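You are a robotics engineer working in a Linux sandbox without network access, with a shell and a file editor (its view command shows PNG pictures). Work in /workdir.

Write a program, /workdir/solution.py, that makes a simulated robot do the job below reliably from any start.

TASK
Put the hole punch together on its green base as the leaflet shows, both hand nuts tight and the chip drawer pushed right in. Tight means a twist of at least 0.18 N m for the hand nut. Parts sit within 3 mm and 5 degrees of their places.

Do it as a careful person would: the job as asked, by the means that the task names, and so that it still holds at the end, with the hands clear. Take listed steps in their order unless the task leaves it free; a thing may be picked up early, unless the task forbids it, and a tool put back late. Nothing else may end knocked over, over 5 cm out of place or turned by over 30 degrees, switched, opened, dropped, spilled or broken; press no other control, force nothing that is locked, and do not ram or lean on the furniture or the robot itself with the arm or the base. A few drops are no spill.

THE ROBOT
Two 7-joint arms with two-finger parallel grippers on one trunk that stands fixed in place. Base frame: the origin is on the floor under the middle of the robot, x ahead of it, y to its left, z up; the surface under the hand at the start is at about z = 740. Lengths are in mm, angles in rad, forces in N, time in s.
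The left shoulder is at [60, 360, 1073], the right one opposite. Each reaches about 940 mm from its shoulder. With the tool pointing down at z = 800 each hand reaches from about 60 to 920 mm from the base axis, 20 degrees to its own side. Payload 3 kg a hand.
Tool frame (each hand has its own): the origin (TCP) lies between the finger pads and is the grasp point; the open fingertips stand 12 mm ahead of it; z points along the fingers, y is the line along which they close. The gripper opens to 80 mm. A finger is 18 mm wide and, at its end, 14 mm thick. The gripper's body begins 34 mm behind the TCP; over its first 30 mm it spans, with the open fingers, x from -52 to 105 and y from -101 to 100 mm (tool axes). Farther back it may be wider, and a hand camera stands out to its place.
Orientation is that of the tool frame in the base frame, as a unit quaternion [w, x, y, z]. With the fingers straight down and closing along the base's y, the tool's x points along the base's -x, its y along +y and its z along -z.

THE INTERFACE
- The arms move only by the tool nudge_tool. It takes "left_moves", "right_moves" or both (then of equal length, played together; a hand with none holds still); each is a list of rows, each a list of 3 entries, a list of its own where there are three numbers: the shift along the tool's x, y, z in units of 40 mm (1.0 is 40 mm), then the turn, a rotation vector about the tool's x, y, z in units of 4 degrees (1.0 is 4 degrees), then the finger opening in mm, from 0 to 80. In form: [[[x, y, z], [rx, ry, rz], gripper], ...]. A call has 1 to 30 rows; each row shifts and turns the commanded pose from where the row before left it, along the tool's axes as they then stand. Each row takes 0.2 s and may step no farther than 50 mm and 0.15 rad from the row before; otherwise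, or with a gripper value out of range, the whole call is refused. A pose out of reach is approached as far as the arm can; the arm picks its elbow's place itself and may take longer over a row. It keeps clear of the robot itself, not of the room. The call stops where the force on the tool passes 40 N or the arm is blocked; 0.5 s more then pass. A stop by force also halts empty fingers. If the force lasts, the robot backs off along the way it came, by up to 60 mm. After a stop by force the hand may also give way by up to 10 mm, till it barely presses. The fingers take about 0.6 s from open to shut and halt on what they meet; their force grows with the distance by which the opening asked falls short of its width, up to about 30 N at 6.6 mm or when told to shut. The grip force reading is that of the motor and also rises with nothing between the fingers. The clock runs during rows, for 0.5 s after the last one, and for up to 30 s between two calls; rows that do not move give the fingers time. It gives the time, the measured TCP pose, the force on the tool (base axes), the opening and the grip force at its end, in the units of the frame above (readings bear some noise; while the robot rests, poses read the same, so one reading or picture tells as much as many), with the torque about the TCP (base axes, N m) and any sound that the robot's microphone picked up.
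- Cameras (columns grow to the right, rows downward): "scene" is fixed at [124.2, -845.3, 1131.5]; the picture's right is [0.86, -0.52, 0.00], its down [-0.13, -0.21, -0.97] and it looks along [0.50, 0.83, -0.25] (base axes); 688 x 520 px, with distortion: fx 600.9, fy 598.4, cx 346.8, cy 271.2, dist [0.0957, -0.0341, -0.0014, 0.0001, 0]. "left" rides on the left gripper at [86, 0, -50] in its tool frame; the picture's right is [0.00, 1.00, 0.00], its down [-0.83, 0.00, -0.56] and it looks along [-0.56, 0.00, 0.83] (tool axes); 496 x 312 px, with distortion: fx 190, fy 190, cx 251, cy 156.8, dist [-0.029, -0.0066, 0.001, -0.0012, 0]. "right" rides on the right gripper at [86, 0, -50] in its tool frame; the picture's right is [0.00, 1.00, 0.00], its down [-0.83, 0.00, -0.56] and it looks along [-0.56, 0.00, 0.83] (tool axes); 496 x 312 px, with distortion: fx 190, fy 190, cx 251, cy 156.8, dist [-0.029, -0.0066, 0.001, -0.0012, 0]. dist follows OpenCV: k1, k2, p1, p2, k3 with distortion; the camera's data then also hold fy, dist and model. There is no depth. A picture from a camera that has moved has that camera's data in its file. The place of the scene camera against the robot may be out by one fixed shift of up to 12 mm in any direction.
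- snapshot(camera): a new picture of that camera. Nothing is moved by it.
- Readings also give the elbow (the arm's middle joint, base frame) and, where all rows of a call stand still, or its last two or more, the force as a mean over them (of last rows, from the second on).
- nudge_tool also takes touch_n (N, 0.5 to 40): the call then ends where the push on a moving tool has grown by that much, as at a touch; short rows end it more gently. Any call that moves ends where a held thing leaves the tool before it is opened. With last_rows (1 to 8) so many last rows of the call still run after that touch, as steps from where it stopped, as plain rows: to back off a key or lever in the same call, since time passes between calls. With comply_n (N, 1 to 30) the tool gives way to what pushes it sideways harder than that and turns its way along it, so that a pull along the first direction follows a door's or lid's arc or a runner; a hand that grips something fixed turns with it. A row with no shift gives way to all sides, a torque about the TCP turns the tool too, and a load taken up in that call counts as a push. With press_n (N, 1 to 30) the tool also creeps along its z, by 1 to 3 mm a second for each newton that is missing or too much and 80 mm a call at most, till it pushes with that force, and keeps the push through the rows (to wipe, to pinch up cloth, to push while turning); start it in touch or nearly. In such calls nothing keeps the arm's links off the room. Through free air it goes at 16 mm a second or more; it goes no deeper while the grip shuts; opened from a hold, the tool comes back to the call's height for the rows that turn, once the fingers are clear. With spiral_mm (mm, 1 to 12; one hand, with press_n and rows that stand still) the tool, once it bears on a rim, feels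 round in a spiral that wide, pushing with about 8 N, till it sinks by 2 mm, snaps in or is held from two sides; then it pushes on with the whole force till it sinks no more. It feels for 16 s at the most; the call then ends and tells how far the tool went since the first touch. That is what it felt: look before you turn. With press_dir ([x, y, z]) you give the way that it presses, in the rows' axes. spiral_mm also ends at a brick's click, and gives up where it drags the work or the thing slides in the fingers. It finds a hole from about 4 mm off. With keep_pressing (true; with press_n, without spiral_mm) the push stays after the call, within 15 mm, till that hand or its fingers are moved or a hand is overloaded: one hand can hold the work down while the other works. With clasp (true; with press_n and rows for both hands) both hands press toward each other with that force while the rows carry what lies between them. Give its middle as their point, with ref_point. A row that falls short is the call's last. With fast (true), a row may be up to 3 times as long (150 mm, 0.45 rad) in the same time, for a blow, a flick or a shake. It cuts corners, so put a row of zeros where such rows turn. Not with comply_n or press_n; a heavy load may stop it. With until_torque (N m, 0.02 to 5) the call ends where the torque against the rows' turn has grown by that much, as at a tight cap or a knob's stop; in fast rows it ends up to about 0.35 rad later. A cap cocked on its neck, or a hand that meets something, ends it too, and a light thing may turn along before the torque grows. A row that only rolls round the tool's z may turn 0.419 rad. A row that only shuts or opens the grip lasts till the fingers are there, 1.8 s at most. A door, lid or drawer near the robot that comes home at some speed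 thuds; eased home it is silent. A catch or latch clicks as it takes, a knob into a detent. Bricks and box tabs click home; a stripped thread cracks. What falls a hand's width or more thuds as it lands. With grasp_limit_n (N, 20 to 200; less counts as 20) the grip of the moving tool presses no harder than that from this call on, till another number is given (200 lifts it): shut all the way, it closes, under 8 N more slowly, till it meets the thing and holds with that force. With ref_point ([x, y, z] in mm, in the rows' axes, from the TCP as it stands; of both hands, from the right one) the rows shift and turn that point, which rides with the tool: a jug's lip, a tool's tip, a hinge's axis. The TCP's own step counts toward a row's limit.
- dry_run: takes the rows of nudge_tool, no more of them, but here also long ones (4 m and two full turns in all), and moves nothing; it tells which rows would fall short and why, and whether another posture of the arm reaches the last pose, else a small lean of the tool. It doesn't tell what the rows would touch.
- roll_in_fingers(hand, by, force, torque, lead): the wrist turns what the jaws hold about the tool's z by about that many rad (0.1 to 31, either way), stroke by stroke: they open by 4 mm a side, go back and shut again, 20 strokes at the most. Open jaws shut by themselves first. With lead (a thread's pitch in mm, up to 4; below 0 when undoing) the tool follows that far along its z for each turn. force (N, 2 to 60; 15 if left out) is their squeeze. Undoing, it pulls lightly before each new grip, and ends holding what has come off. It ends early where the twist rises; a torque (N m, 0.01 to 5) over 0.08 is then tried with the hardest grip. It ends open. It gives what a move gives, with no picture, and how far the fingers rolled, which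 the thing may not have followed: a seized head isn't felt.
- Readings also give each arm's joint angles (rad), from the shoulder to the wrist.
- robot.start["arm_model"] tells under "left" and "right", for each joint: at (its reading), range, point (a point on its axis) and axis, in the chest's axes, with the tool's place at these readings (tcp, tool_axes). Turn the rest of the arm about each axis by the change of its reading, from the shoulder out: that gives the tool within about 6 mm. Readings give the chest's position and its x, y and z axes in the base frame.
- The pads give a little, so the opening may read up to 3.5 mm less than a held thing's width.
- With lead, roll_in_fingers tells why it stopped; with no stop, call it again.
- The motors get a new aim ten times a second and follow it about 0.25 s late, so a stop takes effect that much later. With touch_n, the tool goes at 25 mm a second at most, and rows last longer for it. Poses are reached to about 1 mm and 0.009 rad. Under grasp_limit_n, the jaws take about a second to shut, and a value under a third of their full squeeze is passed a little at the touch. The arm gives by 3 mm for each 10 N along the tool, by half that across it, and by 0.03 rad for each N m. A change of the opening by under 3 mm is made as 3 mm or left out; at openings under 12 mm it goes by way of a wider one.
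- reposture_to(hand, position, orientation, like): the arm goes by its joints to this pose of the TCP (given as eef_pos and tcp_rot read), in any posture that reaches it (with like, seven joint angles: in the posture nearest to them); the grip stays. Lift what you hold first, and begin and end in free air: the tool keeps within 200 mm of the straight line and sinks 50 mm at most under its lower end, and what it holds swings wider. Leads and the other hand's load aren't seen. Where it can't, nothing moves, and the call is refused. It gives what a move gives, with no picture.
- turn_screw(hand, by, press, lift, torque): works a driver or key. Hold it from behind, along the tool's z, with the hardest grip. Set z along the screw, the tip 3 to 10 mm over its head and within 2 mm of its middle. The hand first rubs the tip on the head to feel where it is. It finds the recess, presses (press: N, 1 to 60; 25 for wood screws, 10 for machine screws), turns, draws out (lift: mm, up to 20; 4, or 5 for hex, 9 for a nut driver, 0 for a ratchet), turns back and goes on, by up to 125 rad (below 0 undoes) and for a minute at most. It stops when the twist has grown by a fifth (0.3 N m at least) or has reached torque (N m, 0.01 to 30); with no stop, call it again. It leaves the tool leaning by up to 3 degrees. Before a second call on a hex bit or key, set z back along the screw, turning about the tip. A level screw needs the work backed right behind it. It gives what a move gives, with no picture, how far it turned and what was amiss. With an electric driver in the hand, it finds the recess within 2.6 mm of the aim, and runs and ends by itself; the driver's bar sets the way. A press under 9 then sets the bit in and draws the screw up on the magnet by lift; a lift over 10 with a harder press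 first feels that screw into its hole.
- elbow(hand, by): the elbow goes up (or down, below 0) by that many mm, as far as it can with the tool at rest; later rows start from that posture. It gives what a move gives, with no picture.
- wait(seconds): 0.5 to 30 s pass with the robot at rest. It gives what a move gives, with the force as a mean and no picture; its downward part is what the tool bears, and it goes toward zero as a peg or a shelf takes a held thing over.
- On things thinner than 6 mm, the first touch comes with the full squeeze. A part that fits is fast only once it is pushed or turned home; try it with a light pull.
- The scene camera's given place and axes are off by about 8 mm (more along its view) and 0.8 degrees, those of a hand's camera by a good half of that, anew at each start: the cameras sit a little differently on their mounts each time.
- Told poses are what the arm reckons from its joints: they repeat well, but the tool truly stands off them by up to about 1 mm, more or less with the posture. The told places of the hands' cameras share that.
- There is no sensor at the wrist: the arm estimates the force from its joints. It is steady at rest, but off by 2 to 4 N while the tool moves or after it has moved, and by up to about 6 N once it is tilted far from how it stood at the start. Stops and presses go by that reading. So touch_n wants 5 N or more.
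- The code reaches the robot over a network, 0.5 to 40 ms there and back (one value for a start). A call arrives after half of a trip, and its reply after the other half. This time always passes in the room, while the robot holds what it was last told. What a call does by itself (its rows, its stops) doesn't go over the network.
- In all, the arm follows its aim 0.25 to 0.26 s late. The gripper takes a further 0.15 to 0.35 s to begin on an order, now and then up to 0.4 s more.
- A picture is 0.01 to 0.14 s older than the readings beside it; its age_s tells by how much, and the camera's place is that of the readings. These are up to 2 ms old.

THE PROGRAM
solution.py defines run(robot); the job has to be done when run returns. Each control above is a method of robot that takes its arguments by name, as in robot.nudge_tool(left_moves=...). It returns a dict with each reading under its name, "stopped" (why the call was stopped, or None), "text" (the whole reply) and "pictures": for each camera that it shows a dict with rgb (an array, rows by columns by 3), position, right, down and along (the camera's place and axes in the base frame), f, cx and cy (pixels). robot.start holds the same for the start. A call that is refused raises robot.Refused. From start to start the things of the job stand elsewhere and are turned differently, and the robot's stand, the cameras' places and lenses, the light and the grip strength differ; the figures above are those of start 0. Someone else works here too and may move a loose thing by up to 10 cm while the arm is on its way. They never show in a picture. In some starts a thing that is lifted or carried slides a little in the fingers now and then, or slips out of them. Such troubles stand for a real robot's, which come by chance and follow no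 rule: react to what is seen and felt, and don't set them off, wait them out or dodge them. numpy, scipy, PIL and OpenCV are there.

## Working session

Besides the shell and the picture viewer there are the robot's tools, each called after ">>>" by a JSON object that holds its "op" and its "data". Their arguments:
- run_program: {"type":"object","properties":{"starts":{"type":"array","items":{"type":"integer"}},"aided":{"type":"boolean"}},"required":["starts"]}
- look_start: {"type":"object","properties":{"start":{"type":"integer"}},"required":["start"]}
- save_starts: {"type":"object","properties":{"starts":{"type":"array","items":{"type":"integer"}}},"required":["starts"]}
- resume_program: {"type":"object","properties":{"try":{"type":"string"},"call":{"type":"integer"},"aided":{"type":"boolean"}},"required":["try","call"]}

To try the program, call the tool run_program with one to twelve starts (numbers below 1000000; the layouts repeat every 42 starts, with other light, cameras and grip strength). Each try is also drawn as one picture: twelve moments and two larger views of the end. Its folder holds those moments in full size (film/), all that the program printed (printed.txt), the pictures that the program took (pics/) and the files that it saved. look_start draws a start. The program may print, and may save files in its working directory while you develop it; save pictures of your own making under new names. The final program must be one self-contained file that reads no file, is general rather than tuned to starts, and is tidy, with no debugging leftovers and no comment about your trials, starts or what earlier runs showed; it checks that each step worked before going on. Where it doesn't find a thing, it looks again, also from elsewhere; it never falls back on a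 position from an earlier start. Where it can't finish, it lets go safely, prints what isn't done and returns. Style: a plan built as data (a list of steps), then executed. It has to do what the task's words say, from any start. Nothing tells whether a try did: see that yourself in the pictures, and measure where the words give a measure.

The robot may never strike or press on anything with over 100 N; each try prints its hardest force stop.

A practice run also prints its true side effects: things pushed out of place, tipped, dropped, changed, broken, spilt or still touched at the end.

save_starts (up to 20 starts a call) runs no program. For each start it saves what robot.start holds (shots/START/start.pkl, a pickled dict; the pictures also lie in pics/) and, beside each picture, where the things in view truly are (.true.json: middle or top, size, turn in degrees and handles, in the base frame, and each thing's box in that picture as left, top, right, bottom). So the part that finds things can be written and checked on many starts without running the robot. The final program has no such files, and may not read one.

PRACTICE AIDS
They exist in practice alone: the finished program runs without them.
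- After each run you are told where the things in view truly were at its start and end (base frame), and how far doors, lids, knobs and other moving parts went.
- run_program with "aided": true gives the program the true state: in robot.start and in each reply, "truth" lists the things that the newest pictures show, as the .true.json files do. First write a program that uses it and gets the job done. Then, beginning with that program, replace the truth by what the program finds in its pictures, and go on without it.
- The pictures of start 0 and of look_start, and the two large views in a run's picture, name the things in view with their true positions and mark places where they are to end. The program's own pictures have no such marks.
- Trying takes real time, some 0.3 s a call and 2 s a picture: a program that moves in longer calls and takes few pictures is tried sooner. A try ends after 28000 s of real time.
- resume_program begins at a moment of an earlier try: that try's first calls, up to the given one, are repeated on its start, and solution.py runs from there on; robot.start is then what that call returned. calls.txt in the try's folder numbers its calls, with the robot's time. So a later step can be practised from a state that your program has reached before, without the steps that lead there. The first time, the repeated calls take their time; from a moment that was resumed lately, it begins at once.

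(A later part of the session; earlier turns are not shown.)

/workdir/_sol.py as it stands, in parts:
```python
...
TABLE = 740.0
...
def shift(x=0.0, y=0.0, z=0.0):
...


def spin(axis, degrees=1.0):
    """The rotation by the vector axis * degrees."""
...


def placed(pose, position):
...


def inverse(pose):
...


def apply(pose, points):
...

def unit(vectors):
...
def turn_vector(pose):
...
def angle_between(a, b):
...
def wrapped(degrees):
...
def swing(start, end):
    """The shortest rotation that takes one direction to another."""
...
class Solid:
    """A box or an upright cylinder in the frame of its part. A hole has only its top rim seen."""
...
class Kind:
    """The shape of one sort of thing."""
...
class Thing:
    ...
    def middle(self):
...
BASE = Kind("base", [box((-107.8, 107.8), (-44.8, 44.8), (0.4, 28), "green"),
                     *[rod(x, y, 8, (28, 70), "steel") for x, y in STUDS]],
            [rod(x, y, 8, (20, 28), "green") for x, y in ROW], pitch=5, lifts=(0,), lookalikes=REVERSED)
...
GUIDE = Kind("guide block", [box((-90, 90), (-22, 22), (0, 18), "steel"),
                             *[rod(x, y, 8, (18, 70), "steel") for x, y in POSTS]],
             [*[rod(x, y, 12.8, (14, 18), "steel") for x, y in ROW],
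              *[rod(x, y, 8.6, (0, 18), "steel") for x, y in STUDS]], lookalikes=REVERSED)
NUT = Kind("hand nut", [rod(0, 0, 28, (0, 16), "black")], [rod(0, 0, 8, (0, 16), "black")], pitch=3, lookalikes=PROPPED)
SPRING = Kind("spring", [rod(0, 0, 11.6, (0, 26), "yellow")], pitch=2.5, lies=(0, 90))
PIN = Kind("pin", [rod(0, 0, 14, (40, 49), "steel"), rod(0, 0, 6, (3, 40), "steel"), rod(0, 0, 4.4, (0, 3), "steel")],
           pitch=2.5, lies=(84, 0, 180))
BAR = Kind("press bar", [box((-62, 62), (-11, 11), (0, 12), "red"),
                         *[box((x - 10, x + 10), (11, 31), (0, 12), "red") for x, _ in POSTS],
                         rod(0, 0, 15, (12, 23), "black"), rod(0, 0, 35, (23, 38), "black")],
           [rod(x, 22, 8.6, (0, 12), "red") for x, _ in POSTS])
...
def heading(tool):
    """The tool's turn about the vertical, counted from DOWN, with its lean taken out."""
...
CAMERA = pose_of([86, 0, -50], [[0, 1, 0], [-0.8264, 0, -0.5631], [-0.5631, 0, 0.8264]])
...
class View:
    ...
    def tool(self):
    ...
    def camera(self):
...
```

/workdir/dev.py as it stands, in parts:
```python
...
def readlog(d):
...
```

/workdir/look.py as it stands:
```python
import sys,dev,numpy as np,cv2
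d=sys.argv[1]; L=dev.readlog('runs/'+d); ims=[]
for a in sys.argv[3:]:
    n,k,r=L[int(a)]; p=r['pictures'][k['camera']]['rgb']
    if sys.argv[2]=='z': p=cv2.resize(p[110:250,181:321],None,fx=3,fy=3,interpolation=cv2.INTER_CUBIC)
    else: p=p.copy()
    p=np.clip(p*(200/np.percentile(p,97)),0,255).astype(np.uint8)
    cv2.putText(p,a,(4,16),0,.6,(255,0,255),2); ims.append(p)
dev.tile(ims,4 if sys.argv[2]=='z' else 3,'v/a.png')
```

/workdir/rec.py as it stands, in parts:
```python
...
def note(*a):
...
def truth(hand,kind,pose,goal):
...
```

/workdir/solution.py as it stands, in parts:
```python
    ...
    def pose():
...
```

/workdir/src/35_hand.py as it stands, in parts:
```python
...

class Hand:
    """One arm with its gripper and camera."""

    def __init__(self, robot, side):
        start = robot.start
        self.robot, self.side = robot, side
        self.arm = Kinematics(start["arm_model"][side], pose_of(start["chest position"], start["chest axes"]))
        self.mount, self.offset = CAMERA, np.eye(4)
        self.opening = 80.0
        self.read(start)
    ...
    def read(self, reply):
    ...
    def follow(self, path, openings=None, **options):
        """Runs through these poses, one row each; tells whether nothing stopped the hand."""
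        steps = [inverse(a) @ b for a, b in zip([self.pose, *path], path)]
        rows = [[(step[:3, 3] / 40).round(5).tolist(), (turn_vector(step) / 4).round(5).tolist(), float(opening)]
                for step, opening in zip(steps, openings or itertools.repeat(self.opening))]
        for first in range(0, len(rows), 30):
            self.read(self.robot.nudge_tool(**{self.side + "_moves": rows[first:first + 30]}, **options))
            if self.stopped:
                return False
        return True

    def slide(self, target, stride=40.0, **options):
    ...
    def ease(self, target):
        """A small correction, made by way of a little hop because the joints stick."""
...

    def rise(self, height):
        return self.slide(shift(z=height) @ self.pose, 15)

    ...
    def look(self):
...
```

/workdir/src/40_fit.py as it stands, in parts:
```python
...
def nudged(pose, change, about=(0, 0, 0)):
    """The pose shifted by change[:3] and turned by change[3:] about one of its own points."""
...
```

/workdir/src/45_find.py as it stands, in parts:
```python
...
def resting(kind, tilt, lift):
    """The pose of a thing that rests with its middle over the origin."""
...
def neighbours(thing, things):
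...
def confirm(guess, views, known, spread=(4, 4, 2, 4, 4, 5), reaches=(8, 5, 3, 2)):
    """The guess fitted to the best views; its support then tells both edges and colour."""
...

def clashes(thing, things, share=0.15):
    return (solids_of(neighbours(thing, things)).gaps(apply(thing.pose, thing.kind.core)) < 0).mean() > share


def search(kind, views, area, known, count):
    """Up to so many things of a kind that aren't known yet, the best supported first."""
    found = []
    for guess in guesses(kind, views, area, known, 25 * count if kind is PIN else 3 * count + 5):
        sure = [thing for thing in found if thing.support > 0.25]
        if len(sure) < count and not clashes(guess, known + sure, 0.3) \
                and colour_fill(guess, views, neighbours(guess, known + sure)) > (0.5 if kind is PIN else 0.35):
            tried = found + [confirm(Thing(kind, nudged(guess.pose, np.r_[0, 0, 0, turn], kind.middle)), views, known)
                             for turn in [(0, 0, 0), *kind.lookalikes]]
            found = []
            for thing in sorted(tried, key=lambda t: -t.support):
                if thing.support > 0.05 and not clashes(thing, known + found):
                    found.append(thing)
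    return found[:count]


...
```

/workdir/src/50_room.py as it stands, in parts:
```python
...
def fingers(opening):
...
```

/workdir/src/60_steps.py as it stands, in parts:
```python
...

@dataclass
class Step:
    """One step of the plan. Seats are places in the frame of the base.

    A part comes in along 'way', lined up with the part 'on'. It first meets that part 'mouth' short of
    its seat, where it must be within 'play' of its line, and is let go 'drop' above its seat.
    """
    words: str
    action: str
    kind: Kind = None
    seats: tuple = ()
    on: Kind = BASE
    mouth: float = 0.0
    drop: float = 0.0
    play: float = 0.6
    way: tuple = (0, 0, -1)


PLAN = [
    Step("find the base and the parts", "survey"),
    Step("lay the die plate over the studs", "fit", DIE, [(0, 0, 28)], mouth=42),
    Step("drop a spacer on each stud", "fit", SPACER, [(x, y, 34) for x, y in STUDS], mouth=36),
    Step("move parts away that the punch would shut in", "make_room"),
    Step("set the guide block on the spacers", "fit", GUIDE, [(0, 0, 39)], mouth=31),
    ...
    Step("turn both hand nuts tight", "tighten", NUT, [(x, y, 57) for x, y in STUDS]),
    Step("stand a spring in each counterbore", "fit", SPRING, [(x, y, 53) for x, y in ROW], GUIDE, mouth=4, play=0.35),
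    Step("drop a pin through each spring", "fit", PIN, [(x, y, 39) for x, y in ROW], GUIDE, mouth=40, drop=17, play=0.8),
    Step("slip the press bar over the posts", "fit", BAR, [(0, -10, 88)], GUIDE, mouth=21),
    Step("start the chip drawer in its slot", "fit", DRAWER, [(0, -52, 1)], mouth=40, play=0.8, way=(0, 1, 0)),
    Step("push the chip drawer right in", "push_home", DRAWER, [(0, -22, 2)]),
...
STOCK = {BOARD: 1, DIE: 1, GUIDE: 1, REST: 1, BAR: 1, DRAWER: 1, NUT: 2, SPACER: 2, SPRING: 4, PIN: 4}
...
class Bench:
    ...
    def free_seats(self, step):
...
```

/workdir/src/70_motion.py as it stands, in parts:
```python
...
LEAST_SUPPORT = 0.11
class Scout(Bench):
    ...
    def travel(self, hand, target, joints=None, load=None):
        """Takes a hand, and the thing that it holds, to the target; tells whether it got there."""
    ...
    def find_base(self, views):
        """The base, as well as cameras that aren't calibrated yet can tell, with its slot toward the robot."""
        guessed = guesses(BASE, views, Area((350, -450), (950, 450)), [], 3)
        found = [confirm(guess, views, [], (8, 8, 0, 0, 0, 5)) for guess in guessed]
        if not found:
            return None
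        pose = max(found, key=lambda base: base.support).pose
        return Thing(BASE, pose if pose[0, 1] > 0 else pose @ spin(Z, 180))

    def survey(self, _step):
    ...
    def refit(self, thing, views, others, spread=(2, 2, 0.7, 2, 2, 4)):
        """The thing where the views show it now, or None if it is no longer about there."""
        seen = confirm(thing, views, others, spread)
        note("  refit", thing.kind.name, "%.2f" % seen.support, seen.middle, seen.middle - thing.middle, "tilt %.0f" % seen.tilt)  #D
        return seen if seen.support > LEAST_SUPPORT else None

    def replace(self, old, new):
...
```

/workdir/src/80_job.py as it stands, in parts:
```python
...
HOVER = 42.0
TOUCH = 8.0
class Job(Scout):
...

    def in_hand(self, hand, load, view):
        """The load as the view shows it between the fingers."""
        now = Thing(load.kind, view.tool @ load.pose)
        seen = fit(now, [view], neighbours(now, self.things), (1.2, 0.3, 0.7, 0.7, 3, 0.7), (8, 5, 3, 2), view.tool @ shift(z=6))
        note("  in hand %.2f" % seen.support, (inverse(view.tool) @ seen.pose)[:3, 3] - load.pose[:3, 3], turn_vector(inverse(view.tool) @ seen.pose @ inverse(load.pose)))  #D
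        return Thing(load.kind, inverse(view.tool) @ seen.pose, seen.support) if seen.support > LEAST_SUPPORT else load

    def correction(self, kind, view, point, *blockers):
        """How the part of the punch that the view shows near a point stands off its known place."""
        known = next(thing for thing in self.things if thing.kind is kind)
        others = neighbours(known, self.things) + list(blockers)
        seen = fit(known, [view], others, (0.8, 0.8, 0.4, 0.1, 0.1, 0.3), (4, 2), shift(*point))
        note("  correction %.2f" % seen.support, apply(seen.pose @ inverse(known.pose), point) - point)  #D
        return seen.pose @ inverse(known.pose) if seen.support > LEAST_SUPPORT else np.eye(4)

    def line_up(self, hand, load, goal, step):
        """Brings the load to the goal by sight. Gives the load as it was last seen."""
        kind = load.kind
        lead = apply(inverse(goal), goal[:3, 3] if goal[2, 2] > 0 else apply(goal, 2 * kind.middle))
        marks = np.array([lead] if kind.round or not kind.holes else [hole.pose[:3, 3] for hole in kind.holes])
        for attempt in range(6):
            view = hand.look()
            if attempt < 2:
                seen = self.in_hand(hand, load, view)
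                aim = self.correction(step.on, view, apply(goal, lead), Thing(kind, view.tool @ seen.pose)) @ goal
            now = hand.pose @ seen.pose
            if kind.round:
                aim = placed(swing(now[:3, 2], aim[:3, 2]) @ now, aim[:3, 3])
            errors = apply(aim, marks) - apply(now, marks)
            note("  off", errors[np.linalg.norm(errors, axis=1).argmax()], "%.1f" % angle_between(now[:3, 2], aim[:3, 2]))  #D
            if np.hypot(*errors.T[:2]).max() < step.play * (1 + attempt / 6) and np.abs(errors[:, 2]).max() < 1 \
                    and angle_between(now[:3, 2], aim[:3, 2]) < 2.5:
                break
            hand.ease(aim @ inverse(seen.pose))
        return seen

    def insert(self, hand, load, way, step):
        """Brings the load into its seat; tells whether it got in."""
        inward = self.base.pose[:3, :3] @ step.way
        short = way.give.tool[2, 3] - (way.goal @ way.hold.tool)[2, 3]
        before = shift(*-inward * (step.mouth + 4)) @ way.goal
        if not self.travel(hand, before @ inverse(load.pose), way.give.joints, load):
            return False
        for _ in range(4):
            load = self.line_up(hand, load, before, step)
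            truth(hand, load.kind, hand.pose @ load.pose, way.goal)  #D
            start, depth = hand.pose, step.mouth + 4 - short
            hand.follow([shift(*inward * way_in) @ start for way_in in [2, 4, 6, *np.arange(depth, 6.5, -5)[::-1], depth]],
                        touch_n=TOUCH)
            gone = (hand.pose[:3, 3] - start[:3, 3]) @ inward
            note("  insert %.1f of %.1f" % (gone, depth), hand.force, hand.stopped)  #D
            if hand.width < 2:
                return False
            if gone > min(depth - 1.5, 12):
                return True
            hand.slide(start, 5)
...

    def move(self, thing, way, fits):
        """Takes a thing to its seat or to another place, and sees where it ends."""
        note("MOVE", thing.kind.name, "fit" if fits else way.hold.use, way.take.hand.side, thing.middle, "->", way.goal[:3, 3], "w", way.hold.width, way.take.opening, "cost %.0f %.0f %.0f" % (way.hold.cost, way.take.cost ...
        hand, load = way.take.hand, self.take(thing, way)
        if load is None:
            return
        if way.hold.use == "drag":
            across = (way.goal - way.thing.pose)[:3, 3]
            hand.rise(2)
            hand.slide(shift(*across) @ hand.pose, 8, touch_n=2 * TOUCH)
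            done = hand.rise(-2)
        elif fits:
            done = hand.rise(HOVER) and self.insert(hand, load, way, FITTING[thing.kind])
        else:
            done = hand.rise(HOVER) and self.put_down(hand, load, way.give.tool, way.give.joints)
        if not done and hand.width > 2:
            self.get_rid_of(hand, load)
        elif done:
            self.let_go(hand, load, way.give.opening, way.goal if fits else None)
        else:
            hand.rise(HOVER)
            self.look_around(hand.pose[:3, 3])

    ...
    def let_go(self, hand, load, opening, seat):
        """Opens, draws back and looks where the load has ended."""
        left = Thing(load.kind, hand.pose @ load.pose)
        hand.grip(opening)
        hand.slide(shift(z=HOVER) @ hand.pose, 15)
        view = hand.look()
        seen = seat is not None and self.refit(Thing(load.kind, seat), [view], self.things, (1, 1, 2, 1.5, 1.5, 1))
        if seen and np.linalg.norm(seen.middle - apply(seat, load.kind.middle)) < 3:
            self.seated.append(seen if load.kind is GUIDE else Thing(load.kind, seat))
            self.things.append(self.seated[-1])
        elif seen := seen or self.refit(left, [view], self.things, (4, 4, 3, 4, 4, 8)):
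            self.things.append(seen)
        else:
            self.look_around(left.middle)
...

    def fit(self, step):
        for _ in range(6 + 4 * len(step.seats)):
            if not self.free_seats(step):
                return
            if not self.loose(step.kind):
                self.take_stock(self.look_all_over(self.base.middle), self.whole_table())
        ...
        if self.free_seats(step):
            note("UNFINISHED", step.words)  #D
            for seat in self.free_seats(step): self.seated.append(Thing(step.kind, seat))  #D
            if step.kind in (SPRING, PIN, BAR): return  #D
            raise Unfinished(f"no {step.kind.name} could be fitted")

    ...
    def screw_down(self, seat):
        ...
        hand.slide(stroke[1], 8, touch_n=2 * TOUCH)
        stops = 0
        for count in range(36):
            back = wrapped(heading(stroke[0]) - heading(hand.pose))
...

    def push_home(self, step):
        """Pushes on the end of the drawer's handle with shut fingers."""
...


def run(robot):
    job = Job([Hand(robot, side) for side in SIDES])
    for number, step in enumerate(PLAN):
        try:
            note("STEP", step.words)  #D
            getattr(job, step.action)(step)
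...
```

```bash
cd /workdir
python - <<'E'
import re
def sub(f,a,b):
    s=open(f).read(); assert s.count(a)==1,(f,a,s.count(a)); open(f,'w').write(s.replace(a,b))
sub('src/35_hand.py','''        steps = [inverse(a) @ b for a, b in zip([self.pose, *path], path)]
        rows = [[(step[:3, 3] / 40).round(5).tolist(), (turn_vector(step) / 4).round(5).tolist(), float(opening)]
                for step, opening in zip(steps, openings or itertools.repeat(self.opening))]
''','''        legs = zip([self.pose, *path], path, openings or itertools.repeat(self.opening))
        rows = [row for start, end, opening in legs for row in rows_for(inverse(start) @ end, opening)]
''')
sub('src/35_hand.py','"""Runs through these poses, one row each; tells whether nothing stopped the hand."""','"""Runs through these poses; tells whether nothing stopped the hand."""')
sub('src/35_hand.py','''class Hand:
''','''def rows_for(step, opening):
    """The fewest rows that make this step of the tool."""
    way, turn = step[:3, 3].round(3), turn_vector(step).round(3)
    most = 8.2 if way.any() or turn[:2].any() else 23
    count = int(max(1, np.ceil(np.linalg.norm(way) / 48), np.ceil(np.linalg.norm(turn) / most)))
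    return [[(apply(spin(turn, -done / count), way) / count / 40).tolist(), (turn / count / 4).tolist(), float(opening)]
            for done in range(count)]


class Hand:
''')
sub('src/35_hand.py','''    def rise(self''','''    def feel_in(self, inward):
        """Presses gently that way and circles until the load sinks into its hole; tells whether it did."""
        self.follow([self.pose], press_n=8, spiral_mm=4, press_dir=(inward @ self.pose[:3, :3]).tolist())
        return "sank" in str(self.stopped)

    def rise(self''')
sub('src/70_motion.py','''        pose = max(found, key=lambda base: base.support).pose
''','''        pose = max(found, key=lambda base: base.support).pose
        pose[2, 3] = TABLE
''')
sub('src/45_find.py','''def clashes(''','''def likelier(expected, free):
    """The fit that keeps to what is expected, unless the free one is clearly the better."""
    return free if free.support > 1.25 * expected.support else expected


def rested(thing, views, known):
    """The thing fitted anew as it would rest on a level top, if it is about there."""
    kind, axis = thing.kind, thing.pose[:3, 2]
    tilt = min(kind.lies, key=lambda tilt: abs(tilt - thing.tilt))
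    height = min((apply(resting(kind, tilt, lift), kind.middle)[2] for lift in kind.lifts),
                 key=lambda height: abs(height - thing.middle[2]))
    if abs(tilt - thing.tilt) > 10 or abs(height - thing.middle[2]) > 3:
        return thing
    turn = turn_vector(swing(axis, apply(spin(unit(np.cross(Z, axis)), tilt), Z) if tilt % 180 else Z * np.sign(axis[2])))
    level = Thing(kind, nudged(thing.pose, np.r_[0, 0, height - thing.middle[2], turn], kind.middle))
    return likelier(confirm(level, views, known, (2, 2, 0.1, 0.05, 0.05, 3), (5, 3, 2)), thing)


def clashes(''')
sub('src/45_find.py','''    return found[:count]
''','''    return [rested(thing, views, known) for thing in found[:count]]
''')
sub('src/70_motion.py','''        seen = confirm(thing, views, others, spread)
''','''        seen = rested(confirm(thing, views, others, spread), views, others)
''')
s=open('src/80_job.py').read()
a=s.index('    def in_hand('); b=s.index('    def correction(')
s=s[:a]+'''    def in_hand(self, load, view):
        """The load as the view shows it between the fingers. How far off it is, a small one shows poorly."""
        now = Thing(load.kind, view.tool @ load.pose)
        others, grip = neighbours(now, self.things), view.tool @ shift(z=6)
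        sight = placed(swing(Z, now.middle - view.camera[:3, 3]), grip[:3, 3])
        seen = likelier(fit(now, [view], others, (1.2, 1.2, 0.2, 0.3, 0.3, 1.5), (6, 3, 2), sight),
                        fit(now, [view], others, (2, 0.5, 2, 1, 5, 1), (12, 8, 5, 3, 2), grip))
        note("  in hand %.2f" % seen.support, (inverse(view.tool) @ seen.pose)[:3, 3] - load.pose[:3, 3], turn_vector(inverse(view.tool) @ seen.pose @ inverse(load.pose)))  #D
        return Thing(load.kind, inverse(view.tool) @ seen.pose, seen.support) if seen.support > LEAST_SUPPORT else load

'''+s[b:]
s=s.replace('self.in_hand(hand, load, view)','self.in_hand(load, view)')
a=s.index('    def line_up('); b=s.index('    def move(')
s=s[:a]+'''    def line_up(self, hand, load, goal, step):
        """Brings the load to the goal by sight. Gives the load as it was last seen."""
        kind = load.kind
        lead = apply(inverse(goal), goal[:3, 3] if goal[2, 2] > 0 else apply(goal, 2 * kind.middle))
        marks = np.array([lead] if kind.round or not kind.holes else [hole.pose[:3, 3] for hole in kind.holes])
        for attempt in range(6):
            view = hand.look()
            if attempt < 2:
                seen = self.in_hand(load, view)
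                aim = self.correction(step.on, view, apply(goal, lead), Thing(kind, view.tool @ seen.pose)) @ goal
            now = hand.pose @ seen.pose
            if kind.round:
                aim = placed(swing(now[:3, 2], aim[:3, 2]) @ now, aim[:3, 3])
            errors = apply(aim, marks) - apply(now, marks)
            note("  off", errors[np.linalg.norm(errors, axis=1).argmax()], "%.1f" % angle_between(now[:3, 2], aim[:3, 2]))  #D
            if np.hypot(*errors.T[:2]).max() < step.play * (1 + attempt / 6) and np.abs(errors[:, 2]).max() < 1 \\
                    and angle_between(now[:3, 2], aim[:3, 2]) < 2.5:
                break
            hand.ease(aim @ inverse(seen.pose))
        return seen

    def insert(self, hand, load, way, step):
        """Brings the load into its seat; tells whether it got in."""
        inward = self.base.pose[:3, :3] @ step.way
        depth = step.mouth + 4 - (way.give.tool[2, 3] - (way.goal @ way.hold.tool)[2, 3])
        before = shift(*-inward * (step.mouth + 4)) @ way.goal
        if not self.travel(hand, before @ inverse(load.pose), way.give.joints, load):
            return False
        onward = unit((before[:3, 3] - apply(hand.pose, CAMERA[:3, 3])) * [1, 1, 0])
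        for attempt in step.attempts:
            if hand.width < 2:
                break
            load = self.line_up(hand, load, before if attempt == FEEL else shift(*onward * attempt) @ before, step)
            truth(hand, load.kind, hand.pose @ load.pose, way.goal)  #D
            start = hand.pose
            if attempt == FEEL:
                sank = hand.feel_in(inward)
            else:
                ways_in = [2, 4, 6, *np.arange(depth, 6.5, -5)[::-1], depth]
                sank = hand.follow([shift(*inward * way_in) @ start for way_in in ways_in], touch_n=TOUCH) or True
            gone = (hand.pose[:3, 3] - start[:3, 3]) @ inward
            note("  insert", attempt, "%.1f of %.1f" % (gone, depth), hand.pose[:3, 3] - start[:3, 3], hand.force, str(hand.stopped)[30:90])  #D
            if sank and hand.width > 2 and gone > depth - max(2, depth / 5):
                return True
            hand.slide(placed(hand.pose, hand.pose[:3, 3] - inward * gone), 5)
        return False

'''+s[b:]
s=s.replace('self.seated.append(seen if load.kind is GUIDE else Thing(load.kind, seat))','self.seated.append(Thing(load.kind, seat))')
a=s.index('        stops = 0\n'); b=s.index('    def push_home(')
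s=s[:a]+'''        turned, stalls = 0, 0
        for count in range(34):
            self.roll_back(hand, stroke[0])
            rolls = [stroke[0] @ spin(Z, angle) for angle in np.linspace(0, 90, 7 if turned < 1500 else 13)]
            free = hand.follow([stroke[0], *rolls], [42] + [0] * len(rolls), until_torque=0.3)
            angle = wrapped(heading(stroke[0]) - heading(hand.pose))
            turned += angle
            note("  stroke", count, "%.0f %.0f" % (angle, turned), hand.width, hand.force, hand.torque[2], hand.pose[:3, 3] - stroke[0][:3, 3], str(hand.stopped)[:40])  #D
            if count > 19: _p = hand.pose; hand.look(); hand.pose = _p; truth(hand, NUT, seat, seat)  #D
            stalls = 0 if free else stalls + 1
            if stalls > 1 and angle < 35:
                break
        self.roll_back(hand, stroke[1])
        hand.rise(HOVER)

    def roll_back(self, hand, pose):
        hand.follow([hand.pose, hand.pose @ spin(Z, wrapped(heading(hand.pose) - heading(pose)))])

'''+s[b:]
open('src/80_job.py','w').write(s)
sub('src/60_steps.py','''    way: tuple = (0, 0, -1)
''','''    way: tuple = (0, 0, -1)
    attempts: tuple = (0, 0, FEEL)
''')
sub('src/60_steps.py','''@dataclass
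class Step:''','''FEEL = "feel"


@dataclass
class Step:''')
sub('src/60_steps.py','''is let go 'drop' above its seat.
''','''is let go 'drop' above its seat.
    Each attempt either feels for the hole or pushes straight, aiming that much farther from the camera.
''')
sub('src/60_steps.py','GUIDE, mouth=4, play=0.35),','GUIDE, mouth=4, attempts=(FEEL, FEEL)),')
sub('src/60_steps.py','mouth=40, drop=17, play=0.8),','mouth=40, drop=17,\n         attempts=(0, 2.5, -2.5)),')
sub('src/60_steps.py','mouth=40, play=0.8, way=(0, 1, 0)),','mouth=40, play=0.8, way=(0, 1, 0),\n         attempts=(0, 0, 0)),')
E
cat >> rec.py <<'E'
_KINDS={k.name:k for k in STOCK}; _KINDS['base']=BASE
def dump_state(job,number):
    st=dict(number=number,cal={h.side:(h.offset,h.mount,h.table_tint,h.opening) for h in job.hands},
      things=[(t.kind.name,t.pose,t in job.seated,None if t.kind.name in _KINDS else [(s.pose,s.half,s.round,s.colour) for s in t.kind.solids]) for t in job.things])
    _pk.dump(st,open('state_%d.pkl'%(len(_R[0].log)-1),'wb'))
def load_state(job):
    if '_STATE' not in globals(): return 0
    import base64; st=_pk.loads(base64.b64decode(_STATE))
    for h in job.hands:
        h.offset,h.mount,h.table_tint,h.opening=st['cal'][h.side]; h.read(h.robot.start)
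    for n,p,seated,so in st['things']:
        t=Thing(_KINDS.get(n) or Kind(n,[Solid(*s) for s in so],pitch=30),p); job.things.append(t)
        if seated: job.seated.append(t)
        if n=='base': job.base=t
    return st['number']
_hinit=Hand.__init__
def _h2(s,robot,side):
    if side not in robot.start['pictures']: robot.start['pictures'][side]=robot.r.snapshot(camera=side)['pictures'][side]
    _hinit(s,robot,side)
Hand.__init__=_h2
E
python - <<'E'
s=open('/workdir/src/80_job.py').read()
s=s.replace('''    for number, step in enumerate(PLAN):
        try:
''','''    first = load_state(job)  #D
    for number, step in enumerate(PLAN):
        if number < first: continue  #D
        job.number = number  #D
        try:
            dump_state(job, number)  #D
''')
s=s.replace('''            if not self.free_seats(step):
                return
''','''            dump_state(self, self.number)  #D
            if not self.free_seats(step):
                return
''')
s=s.replace('''            note("UNFINISHED", step.words)  #D
            for seat in self.free_seats(step): self.seated.append(Thing(step.kind, seat))  #D
            if step.kind in (SPRING, PIN, BAR): return  #D
''','')
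s=s.replace("for _ in range(6 + 4 * len(step.seats)):","for _ in range(4 + 3 * len(step.seats)):")
open('/workdir/src/80_job.py','w').write(s)
E
cat > build.sh <<'E'
cd /workdir
if [ "$1" = final ]; then cat src/*.py | grep -v '  #D$' > solution.py; else cat src/*.py rec.py > solution.py; fi
if [ -f "$1" ]; then echo "_STATE='$(base64 -w0 $1)'" >> solution.py; fi
if [ -f "$2" ]; then cat $2 >> solution.py; fi
python -c "import ast;ast.parse(open('/workdir/solution.py').read())"; wc -l solution.py
E
sh build.sh; python - <<'E'
import dev
L=dev.readlog('runs/025_start22')
import collections
c=collections.Counter()
for n,k,r in L:
    for key in r: c[key]+=1
print([ (k,v) for k,v in c.items() if v<700 and 'left' not in k and 'right' not in k])
print([(i,l) for i,(n,k,r) in enumerate(L) for l in r.get('text','').split('\n') if any(w in l.lower() for w in('thud','click','crack','mic','sound'))][:10])
E
```

```text
1758 solution.py
[('time', 557), ('chest position', 557), ('chest axes', 557), ('arm_model', 1), ('taken', 166)]
[]
```

```bash
cd /workdir && cut -c1-200 pl.txt | head -45; cat pl.py
```

```text
0; 15s; eL14 pin(1+2+0); spr(3+0+3); STUCK pin [-13.  56.   5.]
1; 22s; D44 die(1+0+0); eL6 pin(1+0+0); eL51 pin(5+1+0); F14 pin(0+0+0)
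2; 16s; eL12 spr(1+0+0); eL17 pin(2+1+0); eL50 pin(4+1+0); F14 pin(0+0+0)
3; 23s; eF24 chi(0+0+0); eL12 spr(2+1+0); eF14 pin(0+0+0); F14 pin(0+0+0)
4; 20s; D44 die(4+4+0); die(3+4+0); pin(0+4+2)
6; 22s; eL50 pin(3+0+0); eL14 pin(0+7+0); STUCK pin [97. 63.  5.]
5; 29s; eL12 spr(2+1+0); eL6 pin(3+0+0); eL50 pin(3+1+0); F12 spr(0+1+0); pin(3+2+1)
8; 31s; D44 die(2+0+0); eL14 pin(1+2+0); L14 pin(0+0+0)
7; 39s; D44 die(2+1+0); eF24 chi(0+0+0); eL14 pin(0+0+0); spr(1+3+4); L14 pin(2+2+0)
9; 16s; eL12 spr(2+1+0); eL14 pin(0+0+0); eF14 pin(0+0+0); pin(1+3+3); STUCK pin [-120.   -0.    5.]
10; 14s; eL14 pin(0+0+0); STUCK pin [119.   6.   5.]
11; 16s; D44 die(2+0+0); eL17 pin(2+0+0); eL14 pin(0+0+0)
12; 16s; eL12 spr(1+1+0); eL51 pin(5+0+0); eL14 pin(0+0+0); eL51 pin(4+1+0)
13; 17s; D44 die(2+1+0); eL12 spr(4+1+0); eL14 pin(0+1+0)
14; 17s; eL12 spr(2+1+0); eL12 spr(1+1+0); eL17 pin(3+0+0)
15; 18s; eL12 spr(2+0+0); eL50 pin(4+3+0); spr(2+1+3)
16; 21s; F44 die(4+1+0); eF14 pin(0+0+0); eL14 pin(0+0+0); eL17 pin(2+2+0); F12 spr(1+1+0)
17; 27s; eF14 pin(0+0+0); eL14 pin(0+0+0); eL6 pin(3+0+0); L12 spr(2+0+0)
18; 20s; D44 die(2+1+0); eL6 pin(2+1+0); eL50 pin(3+0+0)
20; 19s; eL51 pin(5+1+0); eL50 pin(4+0+0)
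19; 39s; F44 gui(0+0+0); eF14 pin(1+2+0); eL17 pin(3+1+0); eL14 pin(0+0+0); L12 spr(2+1+0); F14 pin(0+0+0)
21; 20s; D44 die(2+0+0); eL12 spr(2+2+0); eL6 pin(3+0+0); L14 pin(0+0+0)
22; 16s; eL14 pin(0+1+0); eL6 pin(2+1+0)
23; 15s; eL51 pin(4+1+0); pin(3+2+2)
25; 17s; spr(1+2+6); F14 pin(0+0+0)
24; 20s; die(5+10+0); eL51 pin(4+0+0)
27; 19s; die(3+4+0); eF14 pin(0+0+0); STUCK pin [-61. -51.   7.]
26; 22s; D44 die(1+1+0); eF14 pin(1+1+0); eF14 pin(1+0+0); F14 pin(0+0+0)
29; 14s; eL50 pin(3+0+0); STUCK pin [119.  62.   7.]
28; 30s; eL12 spr(1+0+0); eL6 pin(1+0+0); L12 spr(3+0+0); L14 pin(1+1+0)
30; 24s; F44 gui(0+0+0); eL6 pin(1+0+0); spr(1+0+5); L14 pin(0+0+0)
31; 19s; die(3+7+1); eL6 pin(3+0+0); eL6 pin(2+1+0); eL50 pin(3+0+0)
32; 21s; eL50 pin(3+0+0); eL14 pin(0+1+0); F14 pin(0+0+0)
33; 30s; eF14 pin(0+1+0); spr(2+2+7); pin(0+1+6)
34; 22s; eF14 pin(0+0+0); eL14 pin(0+1+0); eF14 pin(0+1+0); D44 gui(0+1+1); spr(3+3+1); STUCK spring [164.  13.   5.]; pin(3+3+1)
35; 15s; eF14 pin(1+0+0); gui(2+7+0)
36; 24s; eL6 pin(2+0+0); eL14 pin(0+0+0); eL51 pin(4+3+0); L12 spr(2+0+0)
37; 21s; eL6 pin(1+0+0); eF14 pin(0+0+0); L14 pin(1+0+0)
38; 23s; D44 die(2+1+0); eL50 pin(3+0+0); eL51 pin(4+1+0); eL14 pin(0+0+0); F14 pin(0+0+0)
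39; 20s; D44 die(2+1+0); pin(1+1+4); L51 pin(5+1+0)
41; 20s; eL12 spr(2+3+0); eL50 pin(4+2+0); eF14 pin(0+0+0); STUCK pin [-51.  53.   5.]
40; 25s; eL6 pin(1+2+0); spr(2+3+3)
from vis import *
globals().update({k:v for k,v in S.__dict__.items() if k[0]!='_'})
def one(s):
    L=dev.readlog(glob.glob(f'runs/*_start{4200+s}')[0]); r=R(); r.start=L[0][2]; B=Bench([Hand(r,k) for k in SIDES])
    B.things=scene(s); B.base=b=B.things[0]; out=[]; t0=time.time()
    for t in B.things:
        if t.kind.name=='clutter': t.kind=Kind('tray',[box(*np.outer(np.maximum(t.kind.solids[0].half[:2]*2-i,10),[-.5,.5]),(0,h)) for i,h in ((6,8),(44,33))],pitch=30)
    def do(t,w,fits,tag=''):
        B.things.remove(t); B.things.append(Thing(t.kind,w.goal))
        if fits: B.seated.append(B.things[-1]); B.things[-1].pose=min(B.seats(FITTING[t.kind]),key=lambda x:np.linalg.norm((x-w.goal)[:2,3]))
        if not fits or cost_of(w)>6: out.append('%s%s%s(%.0f+%.0f+%.0f)'%(tag,'' if fits else '%s%d '%(w.hold.use[0].upper(),w.hold.width),t.kind.name[:3],w.hold.cost,w.take.cost,w.give.cost))
    for step in PLAN:
        if step.action=='make_room':
            for t in B.loose(NUT,SPRING,PIN,BAR,DRAWER):
                w=B.early_move(t)
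                if w: do(t,w,False,'e')
        for tries in range(12 if step.kind else 0):
            if not B.free_seats(step) or not B.loose(step.kind): break
            m=B.next_move(step)
            if m: do(*m); continue
            t=B.loose(step.kind)[0]; B.things.remove(t)
            pickle.dump(([(k.kind.name,k.pose,k.kind.solids) for k in [t]+B.things]),open(f'v/stuck_{s}_{len(out)}.pkl','wb'))
            out.append('STUCK %s %s'%(t.kind.name,np.round(apply(inverse(b.pose),t.middle)))); B.things.append(Thing(t.kind,B.free_seats(step)[0])); B.seated.append(B.things[-1])
    print(s,'%.0fs'%(time.time()-t0),*out,sep='; ',flush=True)
if __name__=='__main__':
    from multiprocessing import Pool
    cv2.setNumThreads(1)
    Pool(2).map(one,[int(a) for a in sys.argv[1:]] or range(42),1)
```

>>> {"op": "run_program", "data": {"starts": [1,5,11,14,17,22], "aided": true}}

```text
start 1: the program ran to its end; ended at 760 s after 382 calls; force stops 1, the hardest at 40 N; side effects: none; picture: runs/028_start1/film.png
truly, at the start (base frame, mm): die plate middle [708.0, 247.0, 751.0], turned 1.0 degrees; guide block middle [665.0, 410.0, 775.0], turned -178.0 degrees; brass spacer middle [614.0, -161.0, 758.0], turned -90.0 degrees; brass spacer middle [658.0, -161.0, 758.0], turned -90.0 degrees; return spring middle [420.0, -64.0, 753.0], turned -170.0 degrees; punch pin middle [482.0, 13.0, 745.0], turned -14.0 degrees; return spring middle [412.0, -168.0, 753.0], turned -26.0 degrees; punch pin middle [777.0, -366.0, 745.0], turned 24.0 degrees; return spring middle [661.0, -284.0, 753.0], turned 166.0 degrees; punch pin middle [757.0, 40.0, 745.0], turned -85.0 degrees; return spring middle [533.0, -126.0, 753.0], turned -3.0 degrees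; punch pin middle [795.0, -19.0, 745.0], turned -25.0 degrees; press bar middle [577.0, 127.0, 759.0], turned -100.0 degrees; chip drawer middle [496.0, -327.0, 748.0], turned -126.0 degrees; hand nut middle [657.0, -228.0, 748.0], turned -113.0 degrees; hand nut middle [895.0, -233.0, 748.0], turned -149.0 degrees
truly, at the end (base frame, mm): die plate middle [680.0, 99.0, 771.0], turned -90.0 degrees; guide block middle [678.0, 100.0, 814.0], turned -90.0 degrees; return spring middle [420.0, -64.0, 753.0], turned -170.0 degrees; punch pin middle [482.0, 13.0, 745.0], turned -14.0 degrees; return spring middle [412.0, -168.0, 753.0], turned -26.0 degrees; punch pin middle [777.0, -366.0, 745.0], turned 24.0 degrees; return spring middle [661.0, -284.0, 753.0], turned 166.0 degrees; punch pin middle [554.0, -1.0, 745.0], turned 119.0 degrees; return spring middle [533.0, -126.0, 753.0], turned -3.0 degrees; punch pin middle [430.0, 29.0, 745.0], turned 174.0 degrees; press bar middle [577.0, 127.0, 759.0], turned -100.0 degrees; chip drawer middle [496.0, -327.0, 748.0], turned -126.0 degrees; hand nut middle [613.0, 130.0, 748.0], turned 88.0 degrees; hand nut middle [692.0, 22.0, 812.0], turned -149.0 degrees; brass letter middle [585.0, 495.0, 760.0], turned -90.0 degrees; brass letter middle [585.0, 555.0, 760.0], turned -88.0 degrees
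Not done (no hand nut could be fitted): start a hand nut on each stud; turn both hand nuts tight; stand a spring in each counterbore; drop a pin through each spring; slip the press bar over the posts; start the chip drawer in its slot; push the chip drawer right in

start 5: the program ran to its end; ended at 591 s after 261 calls; force stops 1, the hardest at 40 N; side effects: none; picture: runs/028_start5/film.png
truly, at the start (base frame, mm): die plate middle [689.0, 235.0, 751.0], turned -28.0 degrees; guide block middle [484.0, 269.0, 775.0], turned -146.0 degrees; brass spacer middle [600.0, -218.0, 758.0], turned -87.0 degrees; brass spacer middle [644.0, -215.0, 758.0], turned -87.0 degrees; return spring middle [505.0, -55.0, 753.0], turned -23.0 degrees; punch pin middle [522.0, -260.0, 745.0], turned -21.0 degrees; return spring middle [624.0, -60.0, 753.0], turned 167.0 degrees; punch pin middle [764.0, 36.0, 745.0], turned 5.0 degrees; return spring middle [790.0, 50.0, 753.0], turned 55.0 degrees; punch pin middle [792.0, -85.0, 745.0], turned 137.0 degrees; return spring middle [732.0, 146.0, 753.0], turned 59.0 degrees; punch pin middle [805.0, -185.0, 745.0], turned -30.0 degrees; press bar middle [539.0, 98.0, 759.0], turned -103.0 degrees; chip drawer middle [542.0, -409.0, 748.0], turned 9.0 degrees; hand nut middle [717.0, -332.0, 748.0], turned 114.0 degrees; hand nut middle [809.0, -285.0, 748.0], turned -57.0 degrees
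truly, at the end (base frame, mm): die plate middle [680.0, 50.0, 771.0], turned -90.0 degrees; guide block middle [679.0, 49.0, 814.0], turned -90.0 degrees; brass spacer middle [692.0, 128.0, 777.0], turned 9.0 degrees; return spring middle [505.0, -55.0, 753.0], turned -23.0 degrees; punch pin middle [522.0, -260.0, 745.0], turned -21.0 degrees; return spring middle [624.0, -60.0, 753.0], turned 167.0 degrees; punch pin middle [433.0, -50.0, 745.0], turned -118.0 degrees; return spring middle [790.0, 50.0, 753.0], turned 55.0 degrees; punch pin middle [422.0, 103.0, 745.0], turned 105.0 degrees; return spring middle [458.0, -1.0, 753.0], turned 24.0 degrees; punch pin middle [805.0, -185.0, 745.0], turned -30.0 degrees; press bar middle [539.0, 98.0, 759.0], turned -103.0 degrees; chip drawer middle [542.0, -409.0, 748.0], turned 9.0 degrees; hand nut middle [717.0, -332.0, 748.0], turned 114.0 degrees; hand nut middle [692.0, -28.0, 812.0], turned -48.0 degrees; brass letter middle [585.0, 445.0, 760.0], turned -90.0 degrees
Not done (no hand nut could be fitted): start a hand nut on each stud; turn both hand nuts tight; stand a spring in each counterbore; drop a pin through each spring; slip the press bar over the posts; start the chip drawer in its slot; push the chip drawer right in

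start 11: the program ran to its end; ended at 1258 s after 608 calls; force stops 3, the hardest at 41 N; side effects: none; picture: runs/028_start11/film.png
truly, at the start (base frame, mm): die plate middle [624.0, 197.0, 751.0], turned 10.0 degrees; guide block middle [720.0, 312.0, 780.0], turned 21.0 degrees; brass spacer middle [564.0, -211.0, 758.0], turned -90.0 degrees; brass spacer middle [608.0, -211.0, 758.0], turned -90.0 degrees; return spring middle [761.0, -229.0, 753.0], turned -64.0 degrees; punch pin middle [671.0, -278.0, 745.0], turned 159.0 degrees; return spring middle [403.0, -193.0, 753.0], turned 96.0 degrees; punch pin middle [748.0, 74.0, 745.0], turned 52.0 degrees; return spring middle [749.0, -157.0, 753.0], turned 48.0 degrees; punch pin middle [731.0, -13.0, 745.0], turned -41.0 degrees; return spring middle [431.0, -95.0, 753.0], turned -101.0 degrees; punch pin middle [758.0, -89.0, 745.0], turned -132.0 degrees; press bar middle [482.0, 54.0, 759.0], turned -43.0 degrees; chip drawer middle [788.0, -349.0, 748.0], turned 37.0 degrees; hand nut middle [652.0, -211.0, 756.0], turned -90.0 degrees; hand nut middle [807.0, -234.0, 748.0], turned -6.0 degrees
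truly, at the end (base frame, mm): die plate middle [630.0, 50.0, 771.0], turned -90.0 degrees; guide block middle [630.0, 50.0, 814.0], turned -90.0 degrees; return spring middle [621.0, 66.0, 806.0], turned 46.0 degrees; punch pin middle [671.0, -278.0, 745.0], turned 159.0 degrees; return spring middle [456.0, 250.0, 753.0], turned -22.0 degrees; punch pin middle [478.0, -56.0, 745.0], turned 78.0 degrees; return spring middle [620.0, 34.0, 806.0], turned 106.0 degrees; punch pin middle [383.0, 29.0, 745.0], turned -119.0 degrees; return spring middle [489.0, 182.0, 746.0], turned 121.0 degrees; punch pin middle [758.0, -89.0, 745.0], turned -132.0 degrees; press bar middle [482.0, 54.0, 759.0], turned -43.0 degrees; chip drawer middle [788.0, -349.0, 748.0], turned 37.0 degrees; hand nut middle [642.0, 128.0, 805.0], turned -116.0 degrees; hand nut middle [642.0, -28.0, 805.0], turned 33.0 degrees; brass letter middle [535.0, 505.0, 760.0], turned -88.0 degrees; brass letter middle [535.0, 445.0, 760.0], turned -90.0 degrees
Not done (no spring could be fitted): stand a spring in each counterbore; drop a pin through each spring; slip the press bar over the posts; start the chip drawer in its slot; push the chip drawer right in

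start 14: the program ran to its end; ended at 1111 s after 531 calls; force stops 0; side effects: none; picture: runs/028_start14/film.png
truly, at the start (base frame, mm): die plate middle [489.0, 156.0, 751.0], turned 9.0 degrees; guide block middle [410.0, -30.0, 775.0], turned -109.0 degrees; brass spacer middle [488.0, -289.0, 758.0], turned -93.0 degrees; brass spacer middle [532.0, -292.0, 758.0], turned -93.0 degrees; return spring middle [528.0, -107.0, 753.0], turned 84.0 degrees; punch pin middle [357.0, -221.0, 745.0], turned 161.0 degrees; return spring middle [674.0, -190.0, 753.0], turned -111.0 degrees; punch pin middle [420.0, -227.0, 745.0], turned -96.0 degrees; return spring middle [634.0, 49.0, 753.0], turned -38.0 degrees; punch pin middle [692.0, 96.0, 745.0], turned -172.0 degrees; return spring middle [834.0, -322.0, 753.0], turned -21.0 degrees; punch pin middle [615.0, -266.0, 753.0], turned 43.0 degrees; press bar middle [708.0, -82.0, 759.0], turned -95.0 degrees; chip drawer middle [543.0, -440.0, 748.0], turned 58.0 degrees; hand nut middle [576.0, -294.0, 756.0], turned -93.0 degrees; hand nut middle [778.0, -286.0, 748.0], turned 4.0 degrees
truly, at the end (base frame, mm): die plate middle [580.0, 0.0, 771.0], turned -90.0 degrees; guide block middle [580.0, -1.0, 814.0], turned -90.0 degrees; return spring middle [570.0, -49.0, 806.0], turned -54.0 degrees; punch pin middle [570.0, 47.0, 804.0], turned -15.0 degrees; return spring middle [564.0, 11.0, 803.0], turned -49.0 degrees; punch pin middle [495.0, 17.0, 745.0], turned -71.0 degrees; return spring middle [496.0, 17.0, 746.0], turned -88.0 degrees; punch pin middle [586.0, 12.0, 802.0], turned -146.0 degrees; return spring middle [570.0, 47.0, 806.0], turned 67.0 degrees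; punch pin middle [569.0, -49.0, 804.0], turned 164.0 degrees; press bar middle [708.0, -82.0, 759.0], turned -95.0 degrees; chip drawer middle [543.0, -440.0, 748.0], turned 58.0 degrees; hand nut middle [592.0, -78.0, 805.0], turned 10.0 degrees; hand nut middle [592.0, 78.0, 805.0], turned 29.0 degrees; brass letter middle [485.0, 455.0, 760.0], turned -88.0 degrees; brass letter middle [485.0, 395.0, 760.0], turned -90.0 degrees
Not done (no pin could be fitted): drop a pin through each spring; slip the press bar over the posts; start the chip drawer in its slot; push the chip drawer right in

start 17: the program ran to its end; ended at 516 s after 231 calls; force stops 0; side effects: none; picture: runs/028_start17/film.png
truly, at the start (base frame, mm): die plate middle [573.0, 261.0, 751.0], turned -15.0 degrees; guide block middle [681.0, 317.0, 781.0], turned 163.0 degrees; brass spacer middle [564.0, -161.0, 758.0], turned -90.0 degrees; brass spacer middle [608.0, -161.0, 758.0], turned -90.0 degrees; return spring middle [571.0, 155.0, 753.0], turned 40.0 degrees; punch pin middle [505.0, 91.0, 745.0], turned 161.0 degrees; return spring middle [435.0, 96.0, 753.0], turned 89.0 degrees; punch pin middle [704.0, -151.0, 751.0], turned 100.0 degrees; return spring middle [556.0, 44.0, 753.0], turned -18.0 degrees; punch pin middle [826.0, -207.0, 745.0], turned -36.0 degrees; return spring middle [508.0, -176.0, 753.0], turned 132.0 degrees; punch pin middle [410.0, -31.0, 745.0], turned 177.0 degrees; press bar middle [730.0, 121.0, 759.0], turned -77.0 degrees; chip drawer middle [642.0, -329.0, 748.0], turned 91.0 degrees; hand nut middle [652.0, -161.0, 756.0], turned -90.0 degrees; hand nut middle [716.0, 11.0, 748.0], turned 104.0 degrees
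truly, at the end (base frame, mm): die plate middle [630.0, 100.0, 771.0], turned -90.0 degrees; guide block middle [683.0, 316.0, 781.0], turned 163.0 degrees; brass spacer middle [642.0, 178.0, 776.0], turned -164.0 degrees; brass spacer middle [642.0, 22.0, 776.0], turned -46.0 degrees; return spring middle [571.0, 155.0, 753.0], turned 40.0 degrees; punch pin middle [480.0, 26.0, 745.0], turned -122.0 degrees; return spring middle [435.0, 96.0, 753.0], turned 89.0 degrees; punch pin middle [428.0, -125.0, 745.0], turned -59.0 degrees; return spring middle [556.0, 44.0, 753.0], turned -18.0 degrees; punch pin middle [482.0, -46.0, 745.0], turned 29.0 degrees; return spring middle [508.0, -176.0, 753.0], turned 132.0 degrees; punch pin middle [410.0, -31.0, 745.0], turned 177.0 degrees; press bar middle [730.0, 121.0, 759.0], turned -77.0 degrees; chip drawer middle [642.0, -329.0, 748.0], turned 91.0 degrees; hand nut middle [652.0, -161.0, 756.0], turned -90.0 degrees; hand nut middle [716.0, 11.0, 748.0], turned 104.0 degrees
Not done (no guide block could be fitted): set the guide block on the spacers; start a hand nut on each stud; turn both hand nuts tight; stand a spring in each counterbore; drop a pin through each spring; slip the press bar over the posts; start the chip drawer in its slot; push the chip drawer right in

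start 22: the program ran to its end; ended at 1227 s after 562 calls; force stops 0; side effects: none; picture: runs/028_start22/film.png
truly, at the start (base frame, mm): die plate middle [475.0, 265.0, 751.0], turned -23.0 degrees; guide block middle [677.0, 371.0, 775.0], turned -170.0 degrees; brass spacer middle [514.0, -161.0, 758.0], turned -90.0 degrees; brass spacer middle [558.0, -161.0, 758.0], turned -90.0 degrees; return spring middle [724.0, -368.0, 753.0], turned 169.0 degrees; punch pin middle [498.0, -261.0, 745.0], turned 173.0 degrees; return spring middle [346.0, 32.0, 753.0], turned 63.0 degrees; punch pin middle [715.0, -76.0, 745.0], turned 81.0 degrees; return spring middle [369.0, -195.0, 753.0], turned 140.0 degrees; punch pin middle [648.0, 199.0, 745.0], turned -28.0 degrees; return spring middle [414.0, -150.0, 753.0], turned 38.0 degrees; punch pin middle [448.0, 51.0, 745.0], turned -30.0 degrees; press bar middle [671.0, 59.0, 759.0], turned -92.0 degrees; chip drawer middle [610.0, -268.0, 748.0], turned 171.0 degrees; hand nut middle [602.0, -161.0, 756.0], turned -90.0 degrees; hand nut middle [725.0, -187.0, 748.0], turned -38.0 degrees
truly, at the end (base frame, mm): die plate middle [580.0, 100.0, 771.0], turned -90.0 degrees; guide block middle [580.0, 99.0, 814.0], turned -90.0 degrees; brass spacer middle [592.0, 22.0, 776.0], turned -82.0 degrees; return spring middle [571.0, 84.0, 806.0], turned 154.0 degrees; punch pin middle [570.0, 52.0, 803.0], turned 165.0 degrees; return spring middle [569.0, 115.0, 806.0], turned 173.0 degrees; punch pin middle [570.0, 115.0, 803.0], turned 60.0 degrees; return spring middle [570.0, 51.0, 806.0], turned 82.0 degrees; punch pin middle [570.0, 84.0, 803.0], turned 61.0 degrees; return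 spring middle [570.0, 147.0, 806.0], turned 11.0 degrees; punch pin middle [570.0, 147.0, 803.0], turned 3.0 degrees; press bar middle [577.0, 99.0, 847.0], turned -90.0 degrees; chip drawer middle [558.0, 100.0, 750.0], turned -90.0 degrees; hand nut middle [592.0, 178.0, 805.0], turned 165.0 degrees; hand nut middle [592.0, 22.0, 805.0], turned -20.0 degrees; brass letter middle [485.0, 495.0, 760.0], turned -90.0 degrees
```

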